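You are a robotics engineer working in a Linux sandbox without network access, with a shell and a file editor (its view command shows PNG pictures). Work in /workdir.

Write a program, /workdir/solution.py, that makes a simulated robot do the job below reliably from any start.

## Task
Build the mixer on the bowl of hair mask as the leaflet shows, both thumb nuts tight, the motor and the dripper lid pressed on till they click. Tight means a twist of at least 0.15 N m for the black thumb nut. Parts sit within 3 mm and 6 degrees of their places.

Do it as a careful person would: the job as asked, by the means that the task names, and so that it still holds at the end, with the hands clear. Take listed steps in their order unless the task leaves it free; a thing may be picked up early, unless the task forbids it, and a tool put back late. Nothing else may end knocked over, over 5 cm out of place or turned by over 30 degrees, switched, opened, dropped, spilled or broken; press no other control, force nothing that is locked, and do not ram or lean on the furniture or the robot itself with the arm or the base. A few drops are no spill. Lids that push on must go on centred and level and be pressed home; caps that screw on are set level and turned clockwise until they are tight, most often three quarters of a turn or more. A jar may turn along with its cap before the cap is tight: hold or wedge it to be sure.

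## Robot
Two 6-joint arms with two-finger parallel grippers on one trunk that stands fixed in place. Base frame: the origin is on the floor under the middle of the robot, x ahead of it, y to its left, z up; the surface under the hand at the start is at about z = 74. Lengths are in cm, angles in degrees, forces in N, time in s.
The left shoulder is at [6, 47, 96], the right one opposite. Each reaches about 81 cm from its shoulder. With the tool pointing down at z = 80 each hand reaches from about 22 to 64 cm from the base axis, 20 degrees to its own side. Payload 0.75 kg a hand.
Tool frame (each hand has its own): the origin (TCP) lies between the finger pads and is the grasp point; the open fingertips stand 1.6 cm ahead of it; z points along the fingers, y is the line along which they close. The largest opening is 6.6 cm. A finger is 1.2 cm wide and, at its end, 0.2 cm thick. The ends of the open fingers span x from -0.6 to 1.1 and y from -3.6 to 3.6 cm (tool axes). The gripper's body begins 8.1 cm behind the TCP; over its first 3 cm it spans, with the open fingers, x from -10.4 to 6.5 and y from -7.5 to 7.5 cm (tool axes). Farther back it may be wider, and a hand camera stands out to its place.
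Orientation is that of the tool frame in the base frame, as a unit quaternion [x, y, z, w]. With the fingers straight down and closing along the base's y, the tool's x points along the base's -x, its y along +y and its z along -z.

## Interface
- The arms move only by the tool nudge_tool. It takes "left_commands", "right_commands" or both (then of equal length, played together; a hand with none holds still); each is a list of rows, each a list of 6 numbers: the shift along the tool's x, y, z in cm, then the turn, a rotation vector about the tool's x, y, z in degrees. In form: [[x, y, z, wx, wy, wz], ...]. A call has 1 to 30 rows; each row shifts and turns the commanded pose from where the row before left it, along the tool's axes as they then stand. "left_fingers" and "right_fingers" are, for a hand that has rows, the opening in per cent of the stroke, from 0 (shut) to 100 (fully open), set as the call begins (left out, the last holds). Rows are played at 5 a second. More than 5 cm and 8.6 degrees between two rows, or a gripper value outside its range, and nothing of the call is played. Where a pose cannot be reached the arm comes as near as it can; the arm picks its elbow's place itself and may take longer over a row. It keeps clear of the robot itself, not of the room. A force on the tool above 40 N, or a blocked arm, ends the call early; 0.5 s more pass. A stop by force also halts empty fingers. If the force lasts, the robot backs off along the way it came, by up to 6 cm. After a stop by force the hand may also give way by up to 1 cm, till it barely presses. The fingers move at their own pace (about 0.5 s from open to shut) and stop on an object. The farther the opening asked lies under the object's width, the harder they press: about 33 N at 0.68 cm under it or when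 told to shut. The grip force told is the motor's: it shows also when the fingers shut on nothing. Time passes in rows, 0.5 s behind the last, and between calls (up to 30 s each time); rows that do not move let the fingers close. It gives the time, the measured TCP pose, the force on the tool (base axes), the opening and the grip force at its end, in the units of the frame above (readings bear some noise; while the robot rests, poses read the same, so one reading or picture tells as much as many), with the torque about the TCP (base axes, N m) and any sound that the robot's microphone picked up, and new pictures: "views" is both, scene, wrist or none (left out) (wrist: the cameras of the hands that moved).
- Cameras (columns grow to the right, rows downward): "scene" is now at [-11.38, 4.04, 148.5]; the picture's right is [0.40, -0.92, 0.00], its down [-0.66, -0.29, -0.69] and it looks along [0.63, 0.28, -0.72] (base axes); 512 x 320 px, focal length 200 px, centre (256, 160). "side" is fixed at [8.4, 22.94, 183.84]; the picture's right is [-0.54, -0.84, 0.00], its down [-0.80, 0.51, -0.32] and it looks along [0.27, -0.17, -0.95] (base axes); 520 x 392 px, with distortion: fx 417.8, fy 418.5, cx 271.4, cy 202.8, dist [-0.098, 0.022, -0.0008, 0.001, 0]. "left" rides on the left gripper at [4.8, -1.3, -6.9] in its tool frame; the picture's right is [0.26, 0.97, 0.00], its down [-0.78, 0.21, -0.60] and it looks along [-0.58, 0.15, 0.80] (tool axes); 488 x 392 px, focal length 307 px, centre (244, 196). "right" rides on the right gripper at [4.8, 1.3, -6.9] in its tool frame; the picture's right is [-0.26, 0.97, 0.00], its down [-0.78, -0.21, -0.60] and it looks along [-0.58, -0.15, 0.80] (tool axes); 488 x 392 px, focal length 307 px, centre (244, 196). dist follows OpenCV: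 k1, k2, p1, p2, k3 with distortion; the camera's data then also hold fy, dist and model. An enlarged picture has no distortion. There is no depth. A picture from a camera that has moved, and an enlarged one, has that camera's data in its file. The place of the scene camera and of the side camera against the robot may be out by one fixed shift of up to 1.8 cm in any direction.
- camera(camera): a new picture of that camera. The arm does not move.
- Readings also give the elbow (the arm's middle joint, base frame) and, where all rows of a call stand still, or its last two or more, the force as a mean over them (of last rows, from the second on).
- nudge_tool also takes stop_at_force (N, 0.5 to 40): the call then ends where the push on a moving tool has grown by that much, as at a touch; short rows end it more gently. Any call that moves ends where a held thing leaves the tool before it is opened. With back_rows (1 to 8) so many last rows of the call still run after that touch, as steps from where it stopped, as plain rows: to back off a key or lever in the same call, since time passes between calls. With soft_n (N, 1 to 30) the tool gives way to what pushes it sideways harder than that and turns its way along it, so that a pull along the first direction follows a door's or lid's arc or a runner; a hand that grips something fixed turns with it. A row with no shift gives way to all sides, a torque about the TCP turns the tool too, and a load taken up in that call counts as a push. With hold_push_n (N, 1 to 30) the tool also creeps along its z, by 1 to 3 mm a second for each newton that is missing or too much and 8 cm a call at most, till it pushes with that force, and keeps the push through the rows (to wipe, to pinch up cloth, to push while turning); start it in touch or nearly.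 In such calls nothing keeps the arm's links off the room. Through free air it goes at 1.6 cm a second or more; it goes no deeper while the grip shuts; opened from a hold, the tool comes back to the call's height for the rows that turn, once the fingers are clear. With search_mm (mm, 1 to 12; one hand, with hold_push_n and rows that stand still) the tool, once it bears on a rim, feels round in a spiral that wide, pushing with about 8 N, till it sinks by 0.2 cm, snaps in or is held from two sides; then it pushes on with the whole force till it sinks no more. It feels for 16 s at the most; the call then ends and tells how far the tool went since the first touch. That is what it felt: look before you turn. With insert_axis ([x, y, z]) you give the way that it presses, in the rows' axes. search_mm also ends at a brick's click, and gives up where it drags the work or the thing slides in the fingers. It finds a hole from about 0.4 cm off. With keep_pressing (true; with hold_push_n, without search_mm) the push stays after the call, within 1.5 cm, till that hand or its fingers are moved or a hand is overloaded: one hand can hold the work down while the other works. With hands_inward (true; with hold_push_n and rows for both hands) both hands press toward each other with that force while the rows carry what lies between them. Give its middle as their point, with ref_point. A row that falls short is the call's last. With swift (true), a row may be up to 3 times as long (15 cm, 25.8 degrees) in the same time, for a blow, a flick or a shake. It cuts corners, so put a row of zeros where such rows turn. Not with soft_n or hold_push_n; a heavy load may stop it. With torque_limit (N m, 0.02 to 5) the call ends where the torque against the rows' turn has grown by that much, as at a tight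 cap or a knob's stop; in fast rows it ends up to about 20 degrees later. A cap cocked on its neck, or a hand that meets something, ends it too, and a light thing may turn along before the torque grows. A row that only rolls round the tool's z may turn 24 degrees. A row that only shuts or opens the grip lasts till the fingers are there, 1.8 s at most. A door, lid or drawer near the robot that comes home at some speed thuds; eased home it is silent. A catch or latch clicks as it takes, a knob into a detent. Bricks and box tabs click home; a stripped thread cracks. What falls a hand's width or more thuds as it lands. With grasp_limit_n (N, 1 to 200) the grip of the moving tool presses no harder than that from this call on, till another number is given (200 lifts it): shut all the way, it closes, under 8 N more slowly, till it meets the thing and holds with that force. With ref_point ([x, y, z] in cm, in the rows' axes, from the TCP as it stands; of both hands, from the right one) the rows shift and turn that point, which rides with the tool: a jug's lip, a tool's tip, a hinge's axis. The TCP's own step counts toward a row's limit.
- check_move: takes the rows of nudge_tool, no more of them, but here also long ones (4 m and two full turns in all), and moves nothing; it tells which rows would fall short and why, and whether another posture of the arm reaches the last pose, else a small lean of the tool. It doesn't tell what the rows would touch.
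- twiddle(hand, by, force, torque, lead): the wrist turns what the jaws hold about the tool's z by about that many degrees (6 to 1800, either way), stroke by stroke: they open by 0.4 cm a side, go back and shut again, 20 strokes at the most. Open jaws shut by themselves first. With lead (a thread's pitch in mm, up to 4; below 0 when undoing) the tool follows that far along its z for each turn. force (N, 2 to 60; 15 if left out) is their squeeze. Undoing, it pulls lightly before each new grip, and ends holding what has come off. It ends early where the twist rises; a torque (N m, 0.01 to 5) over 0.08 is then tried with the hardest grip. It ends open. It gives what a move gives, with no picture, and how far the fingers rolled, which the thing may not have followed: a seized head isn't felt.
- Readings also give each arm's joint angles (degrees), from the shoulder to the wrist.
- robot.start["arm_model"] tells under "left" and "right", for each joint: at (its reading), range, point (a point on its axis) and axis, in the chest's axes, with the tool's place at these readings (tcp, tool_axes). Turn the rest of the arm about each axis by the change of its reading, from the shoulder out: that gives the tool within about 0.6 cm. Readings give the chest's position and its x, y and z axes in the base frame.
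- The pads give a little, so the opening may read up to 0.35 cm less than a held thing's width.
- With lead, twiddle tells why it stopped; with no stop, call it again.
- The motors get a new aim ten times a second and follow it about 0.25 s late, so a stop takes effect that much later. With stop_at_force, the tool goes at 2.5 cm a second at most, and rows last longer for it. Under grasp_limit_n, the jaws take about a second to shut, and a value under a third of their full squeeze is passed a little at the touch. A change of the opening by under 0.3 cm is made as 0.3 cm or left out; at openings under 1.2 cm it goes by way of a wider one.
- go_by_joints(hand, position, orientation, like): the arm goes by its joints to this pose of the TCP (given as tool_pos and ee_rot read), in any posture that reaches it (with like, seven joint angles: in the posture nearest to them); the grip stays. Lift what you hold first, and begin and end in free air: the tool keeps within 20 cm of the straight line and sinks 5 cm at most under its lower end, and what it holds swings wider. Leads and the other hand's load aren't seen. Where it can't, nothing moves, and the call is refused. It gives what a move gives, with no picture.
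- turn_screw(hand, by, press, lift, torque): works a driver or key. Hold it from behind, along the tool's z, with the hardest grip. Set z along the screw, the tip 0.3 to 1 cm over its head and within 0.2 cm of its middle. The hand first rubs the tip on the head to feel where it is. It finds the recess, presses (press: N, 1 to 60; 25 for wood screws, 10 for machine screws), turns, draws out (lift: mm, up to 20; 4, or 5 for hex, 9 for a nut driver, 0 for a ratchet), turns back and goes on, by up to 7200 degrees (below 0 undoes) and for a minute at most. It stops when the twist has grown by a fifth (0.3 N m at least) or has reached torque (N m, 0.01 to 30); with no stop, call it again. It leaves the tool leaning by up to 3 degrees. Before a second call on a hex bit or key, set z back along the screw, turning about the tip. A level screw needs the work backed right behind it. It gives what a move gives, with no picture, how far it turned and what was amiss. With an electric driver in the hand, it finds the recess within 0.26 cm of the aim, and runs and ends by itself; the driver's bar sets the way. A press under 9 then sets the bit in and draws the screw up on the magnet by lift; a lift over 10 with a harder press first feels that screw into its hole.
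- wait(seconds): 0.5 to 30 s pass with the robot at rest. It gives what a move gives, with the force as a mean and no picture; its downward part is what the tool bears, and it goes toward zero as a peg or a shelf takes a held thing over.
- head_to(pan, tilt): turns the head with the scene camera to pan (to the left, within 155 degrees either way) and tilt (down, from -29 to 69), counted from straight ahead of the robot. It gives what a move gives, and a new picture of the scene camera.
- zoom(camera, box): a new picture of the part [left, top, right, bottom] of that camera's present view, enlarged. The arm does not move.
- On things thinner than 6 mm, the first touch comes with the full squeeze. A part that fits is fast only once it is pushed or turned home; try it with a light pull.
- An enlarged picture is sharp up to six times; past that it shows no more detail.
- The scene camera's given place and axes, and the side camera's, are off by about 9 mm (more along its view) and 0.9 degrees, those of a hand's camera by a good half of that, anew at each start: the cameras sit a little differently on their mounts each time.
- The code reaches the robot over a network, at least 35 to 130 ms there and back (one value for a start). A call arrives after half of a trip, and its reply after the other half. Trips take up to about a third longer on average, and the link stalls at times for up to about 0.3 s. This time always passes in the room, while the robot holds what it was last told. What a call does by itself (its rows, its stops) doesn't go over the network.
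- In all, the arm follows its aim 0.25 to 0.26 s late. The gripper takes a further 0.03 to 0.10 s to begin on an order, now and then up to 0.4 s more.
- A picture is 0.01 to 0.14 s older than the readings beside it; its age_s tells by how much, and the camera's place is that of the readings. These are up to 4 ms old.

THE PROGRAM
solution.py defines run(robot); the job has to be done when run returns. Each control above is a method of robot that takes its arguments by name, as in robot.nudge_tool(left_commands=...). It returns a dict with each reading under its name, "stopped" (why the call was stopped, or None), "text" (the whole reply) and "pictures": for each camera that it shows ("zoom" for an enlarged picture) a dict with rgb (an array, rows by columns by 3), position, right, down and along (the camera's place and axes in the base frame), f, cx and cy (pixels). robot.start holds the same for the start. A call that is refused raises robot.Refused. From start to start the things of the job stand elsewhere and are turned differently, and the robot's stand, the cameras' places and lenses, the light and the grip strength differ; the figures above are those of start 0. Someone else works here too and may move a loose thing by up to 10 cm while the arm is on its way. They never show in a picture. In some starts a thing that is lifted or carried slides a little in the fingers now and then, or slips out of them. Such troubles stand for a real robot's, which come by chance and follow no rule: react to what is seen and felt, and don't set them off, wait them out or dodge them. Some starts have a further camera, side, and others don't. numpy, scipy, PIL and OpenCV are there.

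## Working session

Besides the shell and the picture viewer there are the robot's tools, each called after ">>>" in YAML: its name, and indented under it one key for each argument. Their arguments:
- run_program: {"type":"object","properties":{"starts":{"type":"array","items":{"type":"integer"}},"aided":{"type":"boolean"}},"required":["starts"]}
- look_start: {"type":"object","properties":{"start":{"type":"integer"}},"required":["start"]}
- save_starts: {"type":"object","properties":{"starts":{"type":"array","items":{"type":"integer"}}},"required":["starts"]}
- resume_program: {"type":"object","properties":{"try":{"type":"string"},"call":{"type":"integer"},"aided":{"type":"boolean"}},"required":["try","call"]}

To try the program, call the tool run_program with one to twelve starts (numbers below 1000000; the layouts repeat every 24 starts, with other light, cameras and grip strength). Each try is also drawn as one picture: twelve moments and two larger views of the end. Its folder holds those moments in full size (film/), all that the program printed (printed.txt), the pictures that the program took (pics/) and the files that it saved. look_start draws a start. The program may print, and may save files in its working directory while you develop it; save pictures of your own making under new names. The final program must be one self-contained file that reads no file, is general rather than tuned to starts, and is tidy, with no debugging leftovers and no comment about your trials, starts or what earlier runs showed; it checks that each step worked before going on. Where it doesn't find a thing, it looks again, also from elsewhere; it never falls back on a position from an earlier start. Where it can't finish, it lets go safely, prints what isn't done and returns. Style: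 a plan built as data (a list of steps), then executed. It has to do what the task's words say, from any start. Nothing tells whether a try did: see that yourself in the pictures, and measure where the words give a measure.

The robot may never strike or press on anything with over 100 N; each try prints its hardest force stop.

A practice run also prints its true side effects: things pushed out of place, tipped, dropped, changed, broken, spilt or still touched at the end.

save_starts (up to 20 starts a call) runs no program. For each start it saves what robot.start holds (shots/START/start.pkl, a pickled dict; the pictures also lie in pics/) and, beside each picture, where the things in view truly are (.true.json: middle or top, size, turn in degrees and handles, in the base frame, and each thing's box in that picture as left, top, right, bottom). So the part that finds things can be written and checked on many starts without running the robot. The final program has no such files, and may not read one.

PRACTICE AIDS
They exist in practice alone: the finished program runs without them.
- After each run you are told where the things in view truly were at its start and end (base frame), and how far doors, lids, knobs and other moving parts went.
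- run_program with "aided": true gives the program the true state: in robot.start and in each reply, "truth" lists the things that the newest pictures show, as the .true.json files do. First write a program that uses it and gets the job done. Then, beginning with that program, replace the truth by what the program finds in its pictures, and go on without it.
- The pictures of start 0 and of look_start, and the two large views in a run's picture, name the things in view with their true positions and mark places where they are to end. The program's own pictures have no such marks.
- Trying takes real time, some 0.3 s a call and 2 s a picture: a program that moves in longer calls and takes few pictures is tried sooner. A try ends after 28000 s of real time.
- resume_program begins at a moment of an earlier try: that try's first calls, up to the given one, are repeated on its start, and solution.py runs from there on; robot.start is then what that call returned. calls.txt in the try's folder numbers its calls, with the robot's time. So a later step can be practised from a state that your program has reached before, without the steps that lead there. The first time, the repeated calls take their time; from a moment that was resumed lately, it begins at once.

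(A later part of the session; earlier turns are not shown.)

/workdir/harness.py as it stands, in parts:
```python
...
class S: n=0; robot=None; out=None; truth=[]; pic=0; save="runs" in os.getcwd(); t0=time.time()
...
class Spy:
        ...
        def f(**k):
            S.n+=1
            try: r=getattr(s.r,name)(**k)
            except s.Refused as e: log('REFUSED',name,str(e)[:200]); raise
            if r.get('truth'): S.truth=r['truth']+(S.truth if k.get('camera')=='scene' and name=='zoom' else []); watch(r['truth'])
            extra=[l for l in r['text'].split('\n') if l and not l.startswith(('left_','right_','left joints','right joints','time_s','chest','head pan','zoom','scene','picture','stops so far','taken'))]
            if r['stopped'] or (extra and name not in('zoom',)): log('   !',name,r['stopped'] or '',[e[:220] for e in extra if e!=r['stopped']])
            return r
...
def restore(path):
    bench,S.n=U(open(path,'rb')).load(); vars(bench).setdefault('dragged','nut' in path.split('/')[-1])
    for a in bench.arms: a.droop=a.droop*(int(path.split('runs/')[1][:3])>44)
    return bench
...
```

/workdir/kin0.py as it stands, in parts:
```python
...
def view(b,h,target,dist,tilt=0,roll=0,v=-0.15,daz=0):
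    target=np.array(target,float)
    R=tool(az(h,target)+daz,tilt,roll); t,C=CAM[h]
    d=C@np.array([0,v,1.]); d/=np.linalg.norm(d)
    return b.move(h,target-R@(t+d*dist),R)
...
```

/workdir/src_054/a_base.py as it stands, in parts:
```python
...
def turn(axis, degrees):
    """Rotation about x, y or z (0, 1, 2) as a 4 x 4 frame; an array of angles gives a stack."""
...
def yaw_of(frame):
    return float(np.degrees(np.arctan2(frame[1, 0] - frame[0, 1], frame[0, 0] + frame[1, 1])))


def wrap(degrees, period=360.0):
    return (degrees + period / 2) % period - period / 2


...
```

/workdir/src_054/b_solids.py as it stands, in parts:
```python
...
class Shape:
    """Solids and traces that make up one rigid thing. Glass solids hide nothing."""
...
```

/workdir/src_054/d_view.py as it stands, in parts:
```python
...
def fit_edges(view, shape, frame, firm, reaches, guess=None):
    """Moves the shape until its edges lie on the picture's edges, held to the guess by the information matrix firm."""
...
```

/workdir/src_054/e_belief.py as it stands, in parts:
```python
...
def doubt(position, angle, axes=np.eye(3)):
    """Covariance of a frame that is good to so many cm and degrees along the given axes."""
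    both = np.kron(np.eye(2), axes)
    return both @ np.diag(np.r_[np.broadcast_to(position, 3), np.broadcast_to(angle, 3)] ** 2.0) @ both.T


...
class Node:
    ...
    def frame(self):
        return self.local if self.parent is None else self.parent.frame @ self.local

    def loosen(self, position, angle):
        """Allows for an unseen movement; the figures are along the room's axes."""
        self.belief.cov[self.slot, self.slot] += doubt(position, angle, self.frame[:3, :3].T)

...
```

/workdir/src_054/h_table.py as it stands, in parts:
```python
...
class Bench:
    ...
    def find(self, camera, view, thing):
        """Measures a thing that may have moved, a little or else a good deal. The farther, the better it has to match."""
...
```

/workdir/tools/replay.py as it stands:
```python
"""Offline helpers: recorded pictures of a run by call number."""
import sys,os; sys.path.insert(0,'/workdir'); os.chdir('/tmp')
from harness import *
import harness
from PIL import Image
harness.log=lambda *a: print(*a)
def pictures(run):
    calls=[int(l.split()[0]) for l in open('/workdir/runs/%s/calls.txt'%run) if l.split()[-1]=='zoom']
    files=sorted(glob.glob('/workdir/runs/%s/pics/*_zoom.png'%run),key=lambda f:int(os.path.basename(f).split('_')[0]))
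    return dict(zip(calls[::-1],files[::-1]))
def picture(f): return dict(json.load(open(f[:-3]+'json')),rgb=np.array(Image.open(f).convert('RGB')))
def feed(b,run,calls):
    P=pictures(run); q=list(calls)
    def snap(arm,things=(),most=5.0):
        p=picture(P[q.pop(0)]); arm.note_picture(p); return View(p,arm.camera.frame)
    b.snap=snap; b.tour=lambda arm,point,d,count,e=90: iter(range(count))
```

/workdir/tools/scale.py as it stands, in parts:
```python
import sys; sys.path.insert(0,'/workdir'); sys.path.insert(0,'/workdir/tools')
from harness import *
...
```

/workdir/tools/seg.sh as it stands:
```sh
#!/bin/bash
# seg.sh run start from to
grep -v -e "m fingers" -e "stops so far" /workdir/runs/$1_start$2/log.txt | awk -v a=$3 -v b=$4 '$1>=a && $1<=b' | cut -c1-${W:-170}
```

```bash
cd /workdir && cat > /tmp/t6.py <<'E'
import sys; sys.path.insert(0,'/workdir/tools')
from replay import *
harness.log=lambda *a: None
PINS=Shape(*BOWL.shape.solids[2:])
for run in sorted(os.path.basename(d) for d in glob.glob('/workdir/runs/05[34]_start*')):
    b=restore('/workdir/runs/%s/ck/survey of the bench.pkl'%run); n=S.n
    P=pictures(run); c=min(k for k in P if k>n); feed(b,run,[c])
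    bowl,arm=b.bowl,b.left; y0=yaw_of(bowl.frame)
    bowl.loosen(0,(0,0,60)); view=b.snap(arm,[bowl]); s=b.find(arm.camera,view,bowl)
    view.frame=arm.camera.frame
    firm=np.linalg.inv(doubt(0.05,0.3))
    fs=[fit_edges(view,PINS,bowl.frame@turn(2,a),firm,(3,2)) for a in [0]+list(range(20,161,7))]
    print(run,c,'find %.2f'%(s or 0),'dyaw %.1f'%wrap(yaw_of(bowl.frame)-y0,180),'pins %.2f seen %d'%(fs[0].score,fs[0].seen),'best wrong %.2f'%max(f.score for f in fs[1:]))
E
python3 /tmp/t6.py
```

```text
053_start40 60 find 0.70 dyaw -0.1 pins 0.57 seen 178 best wrong 0.08
053_start49 59 find 0.68 dyaw -0.1 pins 0.56 seen 203 best wrong 0.04
053_start53 61 find 0.63 dyaw 0.2 pins 0.43 seen 189 best wrong 0.04
053_start56 60 find 0.69 dyaw 0.1 pins 0.44 seen 182 best wrong 0.03
053_start76 60 find 0.66 dyaw -1.0 pins 0.45 seen 180 best wrong 0.05
053_start78 62 find 0.72 dyaw -0.3 pins 0.40 seen 189 best wrong 0.05
053_start81 58 find 0.62 dyaw -0.0 pins 0.39 seen 198 best wrong 0.04
053_start82 62 find 0.64 dyaw -0.1 pins 0.46 seen 215 best wrong 0.10
053_start83 64 find 0.60 dyaw 0.0 pins 0.34 seen 214 best wrong 0.09
053_start84 60 find 0.72 dyaw 0.1 pins 0.49 seen 185 best wrong 0.08
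053_start86 62 find 0.67 dyaw -0.0 pins 0.48 seen 199 best wrong 0.04
053_start87 61 find 0.69 dyaw 37.3 pins 0.54 seen 216 best wrong 0.08
054_start101 61 find 0.63 dyaw 54.5 pins 0.42 seen 198 best wrong 0.07
054_start103 61 find 0.66 dyaw 0.1 pins 0.40 seen 207 best wrong 0.05
054_start104 65 find 0.67 dyaw -0.0 pins 0.39 seen 187 best wrong 0.04
054_start109 56 find 0.72 dyaw -0.2 pins 0.52 seen 189 best wrong 0.05
054_start113 60 find 0.65 dyaw -0.1 pins 0.43 seen 183 best wrong 0.07
054_start114 59 find 0.68 dyaw 0.1 pins 0.52 seen 213 best wrong 0.08
054_start115 60 find 0.66 dyaw -0.0 pins 0.43 seen 216 best wrong 0.09
054_start78 60 find 0.65 dyaw -0.1 pins 0.43 seen 199 best wrong 0.07
054_start96 60 find 0.70 dyaw -0.2 pins 0.39 seen 201 best wrong 0.05
054_start97 59 find 0.68 dyaw -0.1 pins 0.57 seen 208 best wrong 0.05
054_start98 58 find 0.64 dyaw -0.2 pins 0.43 seen 214 best wrong 0.05
054_start99 62 find 0.50 dyaw -0.0 pins 0.36 seen 237 best wrong 0.04
```

```bash
cd /workdir && W=165 tools/seg.sh 054 99 59 170 | grep -v -e settle -e travel -e "m l board" -e "m r board" -e "spot [^b]" -e "spot b[lou]" -e "sink to" | head -90
```

```text
  59   m l bowl score 0.55 seen 586 step [ -0.36   0.57  -0.29  -1.29   1.12 -63.75] chi 4 true [-0.09  0.36 -0.  ] tilt 0.3/0
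  59   m l bowl score 0.37 seen 492 step [ 1.01 -1.26  0.51 -0.64  1.9  -1.12] chi 5 true [-0.13  0.11 -0.01] tilt 0.4/0
  59   m l lid score 0.57 seen 494 step [ 0.1   0.19 -0.24 -0.49  0.17 -0.21] chi 0 true [-0.05 -0.17 -0.12] tilt 0.5/0
  59   m l cover score 0.41 seen 184 step [-0.18 -1.06 -0.26  0.12  0.    0.04] chi 2 true [ 0.07  0.43 -0.02] tilt 0.1/0
  59   m l bowl score 0.43 seen 528 step [ 0.12 -0.29  0.36 -0.31 -0.32 -0.39] chi 1 true [0.03 0.31 0.  ] tilt 0.4/0
  59   m l cover score 0.40 seen 198 step [ 0.21 -1.05 -0.23 -0.02  0.04 -0.04] chi 3 true [ 0.09  0.41 -0.02] tilt 0.1/0
  59   m l lid score 0.56 seen 508 step [ 0.08  0.41  0.01  0.65 -0.07  0.04] chi 6 true [-0.08  0.42  0.07] tilt 0.4/0
  59   m l bowl score 0.50 seen 520 step [ 0.01  0.21 -0.31  0.38  0.03 -0.09] chi 16 true [-0.19  0.4   0.02] tilt 0.4/0
  59   m l lid score 0.55 seen 460 step [ 0.06  0.08 -0.28 -0.07  0.14 -0.  ] chi 6 true [-0.4   0.33 -0.03] tilt 0.3/0
  59   m l bowl score 0.51 seen 580 step [ 0.13 -0.13 -0.12 -0.05 -0.13  0.09] chi 4 true [-0.17  0.41  0.02] tilt 0.4/0
  59   m l lid score 0.67 seen 424 step [ 0.03 -0.06 -0.06 -0.09 -0.02 -0.07] chi 5 true [-0.34  0.42  0.01] tilt 0.3/0
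  59   m l bowl score 0.46 seen 208 step [ 0.04  0.02  0.01  0.09 -0.    0.04] chi 1 true [-0.16  0.4   0.02] tilt 0.5/0
  59   m l bowl score 0.33 seen 490 step [ 2.63 -0.99  1.63 -2.36  2.63 -2.14] chi 3 true [ 0.05  0.25 -0.  ] tilt 0.3/0
  59   m l lid score 0.57 seen 494 step [ 0.07  0.29 -0.03 -0.28 -0.04  0.04] chi 0 true [-0.06 -0.06  0.03] tilt 0.3/0
  59   m l cover score 0.41 seen 184 step [-0.15 -0.69 -0.16  0.16 -0.02 -0.06] chi 3 true [ 0.08  0.18 -0.02] tilt 0.1/0
  59   m l bowl score 0.38 seen 531 step [-0.05  0.06 -0.22  0.08  0.18  0.38] chi 0 true [0.09 0.18 0.  ] tilt 0.3/0
  59   m FAIL l board with holders score 0.33 seen 251 step [ 0.2  -0.4  -0.07  0.03  0.02  0.31] chi 3
  59   m l cover score 0.40 seen 198 step [ 0.29 -0.9  -0.2  -0.07 -0.05  0.19] chi 4 true [ 0.05  0.15 -0.02] tilt 0.1/0
  59   m l lid score 0.56 seen 508 step [ 0.02  0.21 -0.03  0.39 -0.07 -0.02] chi 2 true [-0.06  0.25  0.07] tilt 0.1/0
  59   m l bowl score 0.43 seen 523 step [-0.05  0.19 -0.01 -0.04 -0.12 -0.85] chi 2 true [0.03 0.14 0.01] tilt 0.2/0
  59   m l lid score 0.55 seen 460 step [ 0.06 -0.   -0.03 -0.2   0.03 -0.07] chi 1 true [-0.03  0.06  0.01] tilt 0.1/0
  59   m l bowl score 0.45 seen 581 step [ 0.09 -0.11  0.06 -0.21 -0.14 -0.69] chi 12 true [0.07 0.14 0.01] tilt 0.2/0
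  59   m l lid score 0.67 seen 424 step [ 0.04 -0.04 -0.04 -0.08 -0.02 -0.06] chi 5 true [0.05 0.13 0.01] tilt 0.1/0
  59   m l bowl score 0.39 seen 207 step [ 0.04 -0.02 -0.    0.14  0.03  0.59] chi 2 true [0.1  0.15 0.01] tilt 0.2/0
  59   m l bowl score 0.47 seen 586 step [ 0.04 -0.06  0.02 -0.12 -0.01 -0.34] chi 5 true [0.13 0.13 0.01] tilt 0.2/0
  59   m l bowl score 0.43 seen 529 step [  0.51  -0.68   1.5   -5.45   0.72 -66.15] chi 17 true [-0.1   0.33 -0.01] tilt 0.3/0
  59   m FAIL l board with holders score 0.32 seen 243 step [ 0.33 -0.51 -0.4   0.57  1.48  0.72] chi 37
  59   m l cover score 0.38 seen 200 step [ 0.58 -1.48 -0.56  0.57  0.61  0.44] chi 11 true [-0.03  0.32 -0.03] tilt 0.2/0
  59   m l lid score 0.56 seen 508 step [ 2.98 -1.84  2.65 -3.02 -5.82 -1.54] chi 14 true [ 0.29 -0.9   0.54] tilt 0.2/0
  59   m l bowl score 0.49 seen 521 step [-0.56 -0.31 -0.17  1.21  1.34 -2.18] chi 28 true [ 0.12  0.23 -0.06] tilt 0.7/0
  59   m l lid score 0.55 seen 460 step [-0.2   0.1   0.06 -0.21  1.13  0.57] chi 10 true [0.36 0.12 0.71] tilt 0.6/0
  59   m l bowl score 0.50 seen 582 step [0.27 0.04 0.13 0.74 0.22 0.22] chi 26 true [ 0.07  0.26 -0.05] tilt 0.7/0
  59   m l lid score 0.66 seen 421 step [ 0.15  0.2  -0.27  0.07 -0.    0.1 ] chi 33 true [0.09 0.44 0.28] tilt 0.4/0
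  59   m l bowl score 0.45 seen 209 step [ 0.74  0.29  0.17  0.73 -0.57  0.39] chi 42 true [-0.05  0.23 -0.05] tilt 0.6/0
  59   m l bowl score 0.55 seen 587 step [ 0.03  0.1   0.41 -0.08  0.11 -0.2 ] chi 22 true [-0.07  0.15 -0.05] tilt 0.7/0
  59   m l lid score 0.57 seen 494 step [ 0.05  0.03 -0.06  0.11  0.07  0.17] chi 11 true [-0.48  0.43  0.05] tilt 0.3/0
  59   m l bowl score 0.36 seen 491 step [ 0.   -0.07 -0.1   0.4  -0.03  0.04] chi 10 true [-0.14  0.21 -0.06] tilt 0.6/0
  59   m l cover score 0.39 seen 183 step [-0.12 -0.91 -0.31  0.06  0.06 -0.  ] chi 10 true [-0.01  0.17 -0.01] tilt 0.2/0
  59   m l lid score 0.56 seen 508 step [ 0.34  0.35  0.04 -2.73 -3.91  3.27] chi 2 true [-0.06  0.01  0.04] tilt 1.9/0
  59   m l bowl score 0.50 seen 521 step [ -0.35  -0.92  -0.13  -3.12   0.14 -68.25] chi 10 true [-0.09  0.39 -0.01] tilt 0.3/0
  59   m l lid score 0.54 seen 460 step [ 0.14  0.16  0.71 -0.06 -0.41  0.84] chi 6 true [ 0.16 -0.1   0.3 ] tilt 0.4/0
  59   m l bowl score 0.50 seen 582 step [ 0.45 -0.51  0.17  0.34  0.7   0.23] chi 21 true [ 0.17  0.52 -0.02] tilt 0.4/0
  59   m l lid score 0.67 seen 423 step [ 0.06 -0.03 -0.08 -0.21 -0.07 -0.  ] chi 2 true [-0.02  0.5   0.11] tilt 0.4/0
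  59   m l bowl score 0.46 seen 208 step [ 0.17  0.13  0.26  0.13 -0.    0.2 ] chi 7 true [-0.01  0.46  0.  ] tilt 0.5/0
  59   m l bowl score 0.55 seen 586 step [ 0.15 -0.06  0.1  -0.01  0.14 -0.13] chi 9 true [-0.05  0.4  -0.01] tilt 0.6/0
  59   m l lid score 0.57 seen 494 step [ 0.01 -0.03 -0.02 -0.15 -0.03  0.14] chi 1 true [-0.32  0.51 -0.02] tilt 0.6/0
  59   m l bowl score 0.37 seen 492 step [ 0.03  0.05  0.12  0.09  0.05 -0.  ] chi 5 true [-0.06  0.39 -0.01] tilt 0.6/0
  59   m l cover score 0.40 seen 184 step [-0.11 -0.79 -0.16  0.14  0.05 -0.02] chi 3 true [ 0.03  0.42 -0.02] tilt 0.2/0
  59   m l bowl score 0.43 seen 529 step [0.01 0.1  0.11 0.18 0.12 0.05] chi 6 true [ 0.    0.4  -0.02] tilt 0.6/0
  59   m l cover score 0.40 seen 198 step [ 0.19 -1.01 -0.2   0.01  0.06  0.04] chi 5 true [ 0.08  0.48 -0.01] tilt 0.2/0
  59   m l bowl score 0.50 seen 521 step [ -0.06  -0.83   0.16  -5.41   0.09 -66.73] chi 14 true [-0.15  0.37 -0.01] tilt 0.3/0
  59   m l lid score 0.55 seen 460 step [ 3.22 -1.2   3.52 -2.95 -5.55  0.72] chi 19 true [0.3  0.14 0.81] tilt 0.5/0
  59   m l bowl score 0.41 seen 584 step [ 0.4  -0.17 -0.28  0.28  1.33  0.08] chi 17 true [ 0.17  0.96 -0.03] tilt 0.6/0
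  59   m FAIL l board with holders score 0.37 seen 143 step [ 0.95 -0.49 -0.64  0.49  0.71  0.83] chi 25
  59   m l lid score 0.67 seen 422 step [ 0.48  0.13 -0.4   0.69 -0.07  0.62] chi 9 true [0.38 0.52 0.5 ] tilt 0.2/0
  59   m FAIL l bowl score 0.45 seen 210 step [ 1.01 -0.39  0.37  0.39 -0.67  0.83] chi 53 true [ 0.12  0.86 -0.02] tilt 0.6/0
  59   m l bowl score 0.44 seen 584 step [ 0.29 -0.53  0.49 -0.15 -0.87  0.32] chi 38 true [ 0.07  0.42 -0.03] tilt 0.7/0
  59   m FAIL l bowl score 0.33 seen 504 step [ 0.38 -0.98  0.45 -1.3   0.02  0.13] chi 42 true [ 0.07  0.42 -0.03] tilt 0.7/0
  59   m l lid score 0.57 seen 494 step [-0.   -0.04 -0.17 -0.03  0.18  0.25] chi 8 true [-0.13  0.58  0.66] tilt 1.2/0
  59   m FAIL l board with holders score 0.41 seen 178 step [ 0.82 -1.23  0.76 -0.52  0.92  1.23] chi 47
  59   m FAIL l cover score 0.39 seen 184 step [ 0.74 -1.45  0.71 -0.49  0.28  0.77] chi 40 true [ 0.04  0.47 -0.03] tilt 0.3/0
  59   m FAIL l bowl score 0.37 seen 534 step [ 0.3  -0.19  0.57 -0.22  0.6  -0.02] chi 52 true [-0.04  0.38 -0.03] tilt 0.8/0
  59   m FAIL l board with holders score 0.29 seen 254 step [ 0.42 -0.12  0.88 -0.62  0.82  0.89] chi 34
  59   m FAIL l cover score 0.39 seen 200 step [ 0.69 -1.2   0.74 -0.65  0.65  0.83] chi 45 true [ 0.04  0.47 -0.03] tilt 0.3/0
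  59   m l lid score 0.53 seen 506 step [-0.13 -0.27 -0.18  0.11 -0.3  -0.43] chi 31 true [-0.3   0.48  0.4 ] tilt 1.3/0
  59   m l lid score 0.55 seen 462 step [-0.21  0.9  -0.44 -2.7   0.54  4.85] chi 1 true [-0.05  0.08  0.05] tilt 0.8/0
  59   m l bowl score 0.51 seen 582 step [ -0.89  -0.58  -0.44  -1.58   3.1  -68.56] chi 12 true [-0.24  0.44 -0.01] tilt 0.4/0
  59   m l lid score 0.67 seen 422 step [ 0.39  0.28  0.14  0.71 -0.    0.65] chi 6 true [-0.05  0.23  0.59] tilt 0.5/0
  59   m l bowl score 0.45 seen 210 step [ 0.89  0.27  0.49  0.62 -0.82  0.63] chi 19 true [-0.24  0.04  0.01] tilt 0.8/0
  59   m l bowl score 0.55 seen 586 step [ 0.67  0.44  0.36  0.6  -0.35 -0.57] chi 17 true [-0.12  0.33  0.01] tilt 0.7/0
  59   m l bowl score 0.36 seen 491 step [ 0.12  0.14  0.08  0.31 -0.22  0.04] chi 4 true [-0.07  0.42  0.01] tilt 0.7/0
  59   m l lid score 0.57 seen 494 step [-0.05  0.05  0.04  0.06  0.02  0.2 ] chi 2 true [-0.45  0.54  0.18] tilt 0.5/0
  59   m l cover score 0.41 seen 184 step [-0.17 -1.11 -0.26  0.19  0.02 -0.03] chi 3 true [ 0.05  0.62 -0.04] tilt 0.2/0
  59   m l bowl score 0.43 seen 529 step [-0.05  0.17 -0.    0.21  0.08  0.01] chi 2 true [-0.13  0.4   0.01] tilt 0.8/0
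  59   m l cover score 0.40 seen 199 step [ 0.18 -1.04 -0.24  0.06  0.03  0.03] chi 2 true [ 0.01  0.57 -0.03] tilt 0.2/0
  59   m l lid score 0.55 seen 508 step [-0.05  0.03 -0.05  0.31  0.03  0.01] chi 7 true [-0.4   0.52  0.1 ] tilt 0.5/0
  59   m l bowl score 0.48 seen 520 step [-0.11  0.15 -0.15  0.43 -0.15 -0.15] chi 39 true [-0.23  0.46  0.01] tilt 0.7/0
  59   m l bowl score 0.51 seen 582 step [ -0.78  -0.33  -0.37  -3.54   4.61 -66.93] chi 8 true [-0.05  0.33 -0.01] tilt 0.3/0
  59   m FAIL l board with holders score 0.19 seen 141 step [-0.19  1.08  0.59 -0.09  0.29 -0.16] chi 9
  59   m l lid score 0.67 seen 422 step [ 2.22  1.56  1.81  3.13 -3.63  4.35] chi 18 true [1.34 0.96 0.94] tilt 3.5/0
  59   m FAIL l bowl score 0.15 seen 273 step [ 0.13 -0.52  0.86 -0.85 -0.82 -1.73] chi 7 true [ 0.02  0.63 -0.02] tilt 0.4/0
  59   m FAIL l bowl score 0.55 seen 587 step [ 1.77 -0.33  2.12  0.16 -2.96  2.89] chi 75 true [ 0.02  0.63 -0.02] tilt 0.4/0
  59   m FAIL l bowl score 0.29 seen 495 step [ 1.15  1.17  0.16  0.47 -0.17  0.67] chi 8 true [ 0.02  0.63 -0.02] tilt 0.4/0
  59   m FAIL l lid score 0.07 seen 484 step [-0.21  0.01 -0.04 -0.14  0.2  -0.14] chi 2 true [1.34 0.97 0.94] tilt 3.5/0
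  59   m FAIL l board with holders score 0.27 seen 167 step [ 2.22  0.01 -1.54  1.12 -0.53  1.67] chi 29
  59   m l cover score 0.41 seen 147 step [ 1.78 -1.01 -1.84  1.68 -0.59  1.3 ] chi 35 true [-0.13  0.49 -0.03] tilt 0.1/0
  59   m FAIL l bowl score 0.42 seen 531 step [-1.73 -1.04 -0.89  0.85  1.82 -0.57] chi 46 true [-0.05  0.7  -0.02] tilt 0.7/0
  59   m FAIL l board with holders score 0.15 seen 243 step [-0.35  1.34  0.02  0.07 -0.11 -0.09] chi 5
  59   m FAIL l cover score 0.15 seen 213 step [ 0.36  0.82 -0.9   0.82  0.49  1.05] chi 7 true [-0.13  0.49 -0.03] tilt 0.2/0
  59   m l lid score 0.55 seen 508 step [ 0.09 -0.33  0.47 -0.22  0.26 -1.45] chi 15 true [ 0.16 -0.18  0.68] tilt 1.2/0
```

```bash
cd /workdir && W=165 tools/seg.sh 054 99 60 190 | grep -v -e settle -e travel -e "m l board" -e "m r board" -e "spot [^b]" -e "spot b[lou]" -e "sink to" -e "m . bowl" | head -70; ls runs/054_start99/m | grep beater | head -30 | tr '\n' ' '
```

```text
  60 CHECKPOINT survey of the bench call 60 real 668 cpu 109 robot 210.1
  60 STEP bowl within reach
  70   fingers left 0 -> 0.38 33.3
  71   moved mixer bowl [55.6, 5.3, 78.4] 150.0 -> [49.9, 9.8, 78.6] 151.0
  72   moved mixer bowl [49.9, 9.8, 78.6] 151.0 -> [44.1, 14.2, 78.6] 151.0
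  74   fingers left 2.2 -> 2.17 0.2
  79 CHECKPOINT bowl within reach call 79 real 710 cpu 110 robot 244.7
  79 STEP beater 1
  83   spot beater [47.84 49.52 80.  ] tilt 0 true [-0.26  0.42  0.  ] 0 [0.36 0.35 0.17]
  83   spot beater MISSING [0.19 0.18 0.16]
  86   m l beater score 0.43 seen 124 step [-0.01  0.01  0.05  0.04  0.03 -0.11] chi 0 true [-0.28  0.43  0.04] tilt 0.2/0
  86   m l beater score 0.52 seen 190 step [ 0.04  0.04 -0.17 -0.   -0.03  0.17] chi 1 true [-0.27  0.43 -0.02] tilt 0.2/0
  86   m FAIL l beater score 0.06 seen 174 step [ 0.06 -0.02 -0.44 -0.47  0.87 -0.47] chi 1 true [ 0.89  0.61 -4.64] tilt 101.5/0
  86   m FAIL l beater score 0.10 seen 198 step [ 0.02 -0.17  0.28 -4.12 -4.4  -1.91] chi 1 true [ 0.89  0.61 -4.64] tilt 101.5/0
  86   m FAIL l beater score 0.07 seen 185 step [ 0.22 -0.05 -0.94 -3.05  5.77 -0.43] chi 1 true [ 0.48  0.89 -2.94] tilt 67.5/0
  86   m FAIL l beater score 0.03 seen 227 step [-0.07  0.04 -0.03 -2.11  0.95  0.86] chi 0 true [ 0.48  0.89 -2.94] tilt 67.5/0
  86   m FAIL l beater score 0.17 seen 173 step [-0.33 -0.04 -1.02 23.29 -7.2  -2.54] chi 9 true [ 0.16  1.16 -3.64] tilt 78.9/0
  86   m FAIL l beater score 0.16 seen 193 step [ -0.29  -0.15  -0.09 -11.13   6.48  12.89] chi 11 true [ 0.16  1.16 -3.64] tilt 78.9/0
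  86   m FAIL l beater score 0.10 seen 194 step [-0.05 -0.03  0.    0.08  4.16  0.11] chi 1 true [-0.1   1.02 -4.53] tilt 101.0/0
  86   m FAIL l beater score 0.12 seen 190 step [  0.38   0.51  -0.05 -14.02   3.49  -1.29] chi 6 true [-0.1   1.02 -4.53] tilt 101.0/0
  86   m FAIL l beater score 0.02 seen 245 step [-0.03 -0.02 -0.15 -4.39  0.12  0.41] chi 1 true [ 0.54  1.48 -3.11] tilt 69.7/0
  86   m FAIL l beater score 0.18 seen 172 step [ 0.35  0.62 -1.19 -0.56 10.94  2.59] chi 5 true [ 0.54  1.48 -3.11] tilt 69.7/0
  86   m FAIL l beater score 0.03 seen 237 step [ 0.14  0.31  0.58 -2.51  9.7   4.55] chi 3 true [-0.37  1.   -3.85] tilt 111.6/0
  86   m FAIL l beater score 0.13 seen 175 step [ 0.02  0.12 -0.27  5.59 -0.07  0.82] chi 1 true [-0.37  1.   -3.85] tilt 111.6/0
  86   m l beater score 0.43 seen 124 step [-0.01  0.01  0.05  0.04  0.03 -0.11] chi 0 true [-0.28  0.43  0.04] tilt 0.2/0
  86   m l beater score 0.52 seen 190 step [ 0.04  0.04 -0.17 -0.   -0.03  0.17] chi 1 true [-0.27  0.43 -0.02] tilt 0.2/0
  86 IDENT beater [47.83 49.53 79.98] tilt 0 true [-0.27  0.43 -0.02] 0
  86 PICK left beater pitch 0 w 0.6 at [47.83 49.53 79.98]
  88   m l beater score 0.46 seen 163 step [ 0.01  0.03  0.04 -0.07 -0.08 -0.95] chi 1 true [-0.27  0.43 -0.02] tilt 0.2/0
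  93   fingers left 0 -> 0.46 32.7
  95   m l beater score 0.44 seen 170 step [ 0.04 -0.01  0.   -0.1  -0.3   1.74] chi 1 true [-0.25  0.43  0.05] tilt 0.5/0
  96 FIT left beater 1 pitch 0
  98   m l beater score 0.42 seen 172 step [ 0.01 -0.   -0.02  0.1   0.05 -0.02] chi 0 true [-0.16  0.38  0.06] tilt 0.4/0
  98   m l beater score 0.41 seen 171 step [ 0.01 -0.01 -0.03  0.13  0.09 -0.01] chi 0 true [-0.15  0.38  0.04] tilt 0.5/0
  98   m l beater score 0.41 seen 171 step [ 0.01 -0.01 -0.03  0.13  0.09 -0.01] chi 0 true [-0.15  0.38  0.04] tilt 0.5/0
  98   m l beater score 0.41 seen 171 step [ 0.01 -0.01 -0.03  0.13  0.08 -0.  ] chi 0 true [-0.15  0.38  0.04] tilt 0.5/0
 109   fingers left 1.6 -> 1.55 0.0
 112   m l beater score 0.49 seen 159 step [-0.05 -0.02  0.03 -0.12 -0.01 -0.06] chi 0 true [-0.29  0.39  0.03] tilt 0.3/0
 112 SEAT beater [0.05 0.02 0.18]
 112 CHECKPOINT beater 1 call 112 real 923 cpu 144 robot 320.0
 112 STEP beater 2
 114   m l beater score 0.51 seen 182 step [ 0.09 -0.1  -0.2   0.03  0.08 -0.28] chi 2 true [-0.32  0.38  0.04] tilt 0.3/0
 116   spot beater MISSING [0.18 0.17 0.13]
 119   m FAIL l beater score 0.22 seen 92 step [ 0.09 -0.01 -0.18  0.08  0.46  0.07] chi 0 true [ 5.99 37.49 -1.29] tilt 12.7/0
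 119   m FAIL l beater score 0.03 seen 223 step [-0.08  0.04  0.14 -0.47 -0.44  2.53] chi 0 true [ 5.99 37.49 -1.29] tilt 12.7/0
 119   m FAIL l beater score 0.18 seen 226 step [ -0.03  -0.03  -1.18  -0.21 -11.18  -0.21] chi 2 true [14.26 33.99  1.21] tilt 95.0/89
 119   m FAIL l beater score 0.04 seen 241 step [-0.01 -0.44 -0.4  -3.1  -3.38  1.08] chi 1 true [14.26 33.99  1.21] tilt 95.0/89
 119   m FAIL l beater score 0.17 seen 205 step [ 1.12  0.38  1.48  6.28 19.27 -7.25] chi 7 true [ 6.62 37.29 -2.91] tilt 66.6/0
 119   m FAIL l beater score 0.15 seen 220 step [  0.41   1.49  -0.38 -25.95   2.61  -6.5 ] chi 12 true [ 6.62 37.29 -2.91] tilt 66.6/0
 119   m FAIL l beater score 0.02 seen 226 step [ 0.02  0.02  0.37  2.22 -2.    0.29] chi 0 true [15.08 35.36  1.5 ] tilt 76.3/89
 119   m FAIL l beater score 0.04 seen 260 step [-0.22  0.02  0.39  3.6  -3.33  0.69] chi 0 true [15.08 35.36  1.5 ] tilt 76.3/89
 119   m FAIL l beater score 0.05 seen 231 step [ 0.1  -0.05 -0.65 -4.   -4.56 -1.47] chi 1 true [ 7.16 38.3  -4.04] tilt 115.7/0
 119   m FAIL l beater score 0.19 seen 174 step [  1.16  -0.8   -1.46   3.19 -11.28   9.76] chi 6 true [ 7.16 38.3  -4.04] tilt 115.7/0
 119   m FAIL l beater score 0.15 seen 149 step [ 0.26  0.07  0.22  3.8  -2.89  4.88] chi 4 true [ 8.33 37.6  -1.27] tilt 5.1/0
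 119   m FAIL l beater score 0.04 seen 250 step [0.14 0.09 0.14 2.29 5.56 0.66] chi 2 true [ 8.33 37.6  -1.27] tilt 5.1/0
 119   m FAIL l beater score 0.10 seen 221 step [-0.04 -0.31 -0.56 15.96 -2.48  8.99] chi 9 true [15.6  35.04  0.77] tilt 81.8/89
 119   m FAIL l beater score 0.21 seen 236 step [ 1.44  0.48  0.36 13.18  9.22 -4.85] chi 15 true [15.6  35.04  0.77] tilt 81.8/89
 119   m FAIL l beater score 0.22 seen 92 step [ 0.09 -0.01 -0.18  0.08  0.46  0.07] chi 0 true [ 5.99 37.49 -1.29] tilt 12.7/0
 119   m FAIL l beater score 0.03 seen 223 step [-0.08  0.04  0.14 -0.47 -0.44  2.53] chi 0 true [ 5.99 37.49 -1.29] tilt 12.7/0
 119 MISHAP beater 2: the beater is not where it was thought to be
 133 FOLLOW BOWL False [43.9  14.57 78.42] -28
 133   spot beater MISSING [0.31 0.27 0.25]
 133 STEP beater 2
 135   m l beater score 0.49 seen 156 step [ 0.01 -0.11 -0.15 -0.02  0.11 -0.6 ] chi 3 true [-0.31  0.36  0.04] tilt 0.3/0
 135 SEARCH beater
 137   spot beater MISSING [0.28 0.23 0.19]
 139   spot beater MISSING [0.27 0.26 0.24]
 141   spot beater MISSING [0.27 0.21 0.2 ]
 143   spot beater MISSING [0.27 0.26 0.19]
 145   spot beater [60.12 48.26 80.04] tilt 6 true [13.92 35.16 -0.46] 0 [0.27 0.21 0.2 ]
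0086_beater.jpg 0088_beater.jpg 0095_beater.jpg 0098_beater.jpg 0112_beater.jpg 0114_beater.jpg 0119_beater.jpg 0135_beater.jpg 0150_beater.jpg 0166_beater.jpg 0177_beater.jpg 0180_beater.jpg 0193_beater.jpg 0195_beater.jpg 0211_beater.jpg 0218_beater.jpg 0234_beater.jpg 0241_beater.jpg 0243_beater.jpg 0245_beater.jpg 0250_beater.jpg 0252_beater.jpg 0269_beater.jpg 0276_beater.jpg 0279_beater.jpg 0290_beater.jpg 0295_beater.jpg 0297_beater.jpg 0313_beater.jpg 0315_beater.jpg 
```

```bash
cd /workdir && grep -e "spot beater" -e MISHAP -e IDENT -e PICK -e "fingers left" -e "   ! " runs/054_start99/log.txt | cut -c1-140 | awk '$1<60 || $1>145' | head -70; python3 - <<'E'
import sys; sys.path.insert(0,'tools')
from replay import *
P=pictures('054_start99')
ks=[62,76,78,114]+[k for k in sorted(P) if 174<k<182][:2]
print(ks)
ims=[cv2.resize(cv2.imread(P[k]),(488,392)) for k in ks if k in P]
while len(ims)%3: ims.append(ims[0]*0)
cv2.imwrite('/tmp/a.png',np.vstack([np.hstack(ims[i:i+3]) for i in range(0,len(ims),3)]))
E
ls runs/054_start99/film | head -20
```

```text
  18   spot beater [47.87 48.14 80.01] tilt 0 true [-0.23 -0.96  0.01] 0 [0.53 0.46 0.35]
  18   spot beater [51.04 50.61 76.42] tilt 84 true [ 2.94  1.51 -3.58] 0 [0.53 0.46 0.35]
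 147   spot beater MISSING [0.25 0.25 0.19]
 150 MISHAP beater 2: the beater is not where it was thought to be
 164   spot beater MISSING [0.3  0.26 0.25]
 168   spot beater MISSING [0.22 0.2  0.18]
 170   spot beater MISSING [0.28 0.28 0.27]
 172   spot beater [67.73 22.13 79.2 ] tilt 0 true [21.53  9.03 -1.3 ] 0 [0.3  0.27 0.26]
 174   spot beater MISSING [0.26 0.25 0.22]
 177 IDENT beater [68.03 23.65 75.3 ] tilt 91 true [21.83 10.55 -5.2 ] 0
 184   fingers left 0 -> 0.0 22.9
 185   fingers left 1.4 -> 1.4 0.0
 188   spot beater [67.94 24.3  75.69] tilt 93 true [21.74 11.2  -4.81] 0 [0.31 0.24 0.16]
 190   spot beater MISSING [0.24 0.23 0.23]
 193 IDENT beater [67.94 25.01 75.32] tilt 103 true [21.74 11.91 -5.18] 0
 195 MISHAP beater 2: the beater is not where it was thought to be
 209   spot beater MISSING [0.31 0.26 0.25]
 213   spot beater [68.75 10.62 75.74] tilt 86 true [22.55 -2.48 -4.76] 0 [0.3  0.27 0.27]
 215   spot beater MISSING [0.23 0.23 0.2 ]
 218 MISHAP beater 2: the beater is not where it was thought to be
 232   spot beater MISSING [0.3  0.25 0.21]
 236   spot beater [67.72 23.32 76.03] tilt 83 true [21.52 10.22 -4.47] 0 [0.28 0.25 0.25]
 238   spot beater MISSING [0.27 0.26 0.26]
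 241 IDENT beater [67.64 23.08 76.19] tilt 89 true [21.44  9.98 -4.31] 0
 241 PICK left beater pitch -105 w 0.6 at [67.64 23.08 76.19]
 243 MISHAP beater 2: the beater lies otherwise than it seemed
 247   spot beater MISSING [0.24 0.23 0.22]
 250 IDENT beater [67.39 23.93 77.28] tilt 69 true [21.19 10.83 -3.22] 0
 250 PICK left beater pitch 60 w 0.6 at [67.39 23.93 77.28]
 252 MISHAP beater 2: the beater is not where it was thought to be
 267   spot beater MISSING [0.3  0.25 0.25]
 271   spot beater [67.71 23.72 75.67] tilt 87 true [21.51 10.62 -4.83] 0 [0.28 0.26 0.25]
 273   spot beater [67.62 23.73 75.72] tilt 86 true [21.42 10.63 -4.78] 0 [0.27 0.27 0.25]
 276 IDENT beater [67.67 23.75 75.71] tilt 85 true [21.47 10.65 -4.79] 0
 276 PICK left beater pitch 75 w 0.6 at [67.67 23.75 75.71]
 284   fingers left 0 -> 0.0 25.7
 285   fingers left 1.6 -> 1.6 0.1
 286 MISHAP beater 2: the fingers did not get the beater
 292   spot beater [67.96 24.23 75.6 ] tilt 98 true [21.76 11.13 -4.9 ] 0 [0.3  0.27 0.25]
 295 IDENT beater [68.08 23.2  74.94] tilt 89 true [21.88 10.1  -5.56] 0
 302   fingers left 0 -> 0.0 24.2
 303   fingers left 1.4 -> 1.4 0.0
 306   spot beater MISSING [0.22 0.19 0.18]
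 308   spot beater [67.27 24.32 76.58] tilt 76 true [21.07 11.22 -3.92] 0 [0.3  0.24 0.08]
 310   spot beater MISSING [0.26 0.23 0.23]
 313 IDENT beater [66.73 24.65 76.41] tilt 115 true [20.53 11.55 -4.09] 0
 315 MISHAP beater 2: the beater is not where it was thought to be
 329   spot beater MISSING [0.26 0.25 0.25]
 329 MISHAP Not done: beater 2, bowl within reach, with the beaters out of its way, lid, bush 1, bush 2, orange gear 1, orange gear 2, blue 
[62, 76, 78, 114, 175, 177]
00_0s.png
01_44s.png
02_85s.png
03_133s.png
04_179s.png
05_252s.png
06_381s.png
07_506s.png
08_657s.png
09_781s.png
10_1032s.png
11_1143s.png
```

View /tmp/a.png

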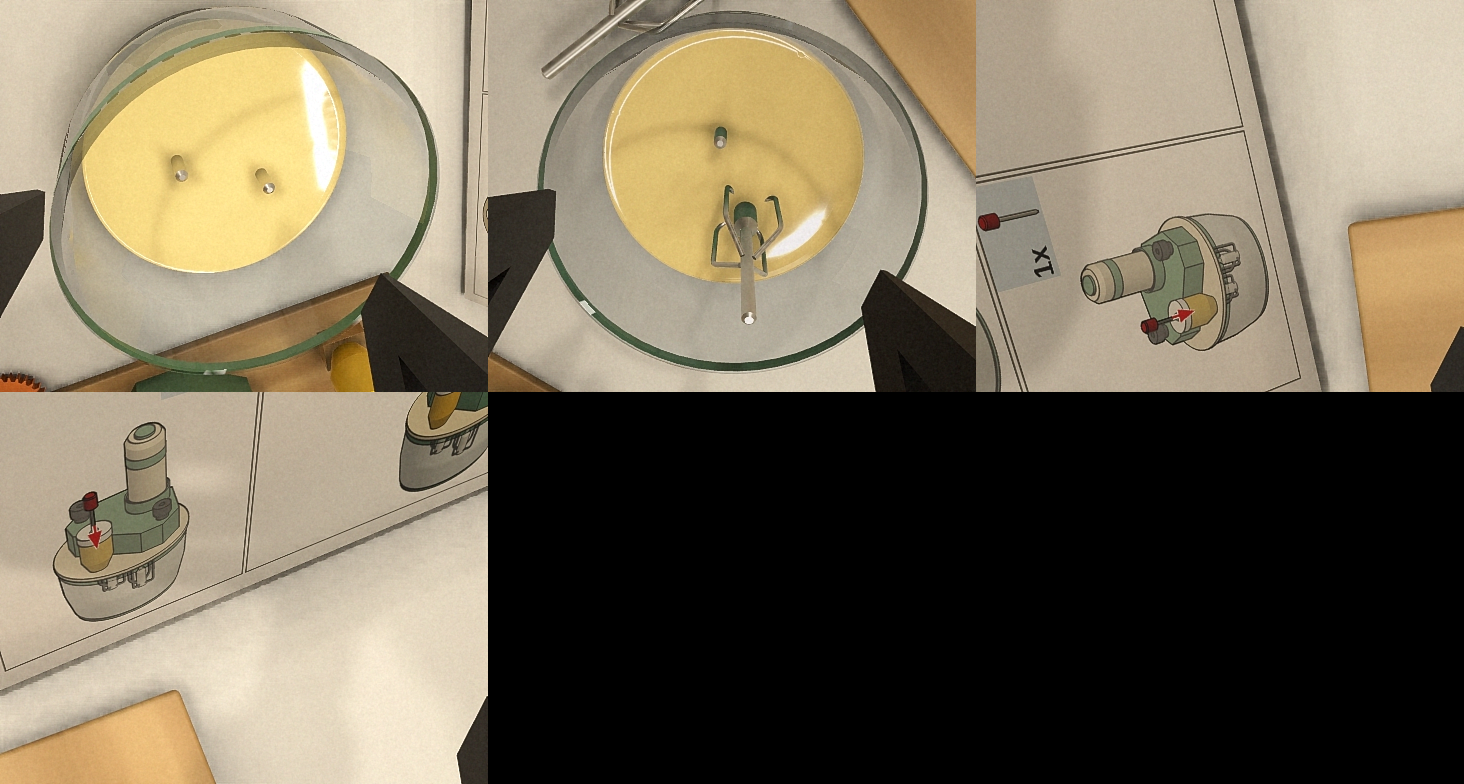

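```bash
cd /workdir && cat > /tmp/t7.py <<'E'
import sys; sys.path.insert(0,'/workdir/tools')
from replay import *
import replay
class Fake:
    def __init__(s,run,first):
        s.P=pictures(run); s.q=[k for k in sorted(s.P) if k>first]
        calls=[l.split() for l in open('/workdir/runs/%s/calls.txt'%run)]
        z=os.path.basename(s.P[s.q[0]]); n=int(z.split('_')[0])
        s.wide=max((f for f in glob.glob('/workdir/runs/%s/pics/*_scene.png'%run) if int(os.path.basename(f).split('_')[0])<n),key=lambda f:int(os.path.basename(f).split('_')[0]))
    def camera(s,camera): return {'pictures':{'scene':picture(s.wide)}}
    def zoom(s,camera,box): return {'pictures':{'zoom':picture(s.P[s.q.pop(0)])}}
def overview(b,run,first):
    b.robot=Fake(run,first); return b.overview()
if __name__=='__main__':
    b=restore('/workdir/runs/054_start99/ck/beater 1.pkl')
    v=overview(b,'054_start99',5); w=overview(b,'054_start99',120)
    print(v.size,w.size)
    cv2.imwrite('/tmp/a.png',np.vstack([cv2.resize(x.rgb,(1400,int(1400*x.size[1]/x.size[0])),interpolation=cv2.INTER_AREA)[...,::-1] for x in (v,w)]))
E
cp /tmp/t7.py tools/over.py; python3 /tmp/t7.py; grep -i beater runs/054_start99/printed.txt | head -5 | cut -c1-300
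```

```text
[2048  960] [2048  960]
beater 2: the beater is not where it was thought to be
beater 2: the beater is not where it was thought to be
beater 2: the beater is not where it was thought to be
beater 2: the beater is not where it was thought to be
beater 2: the beater lies otherwise than it seemed
```

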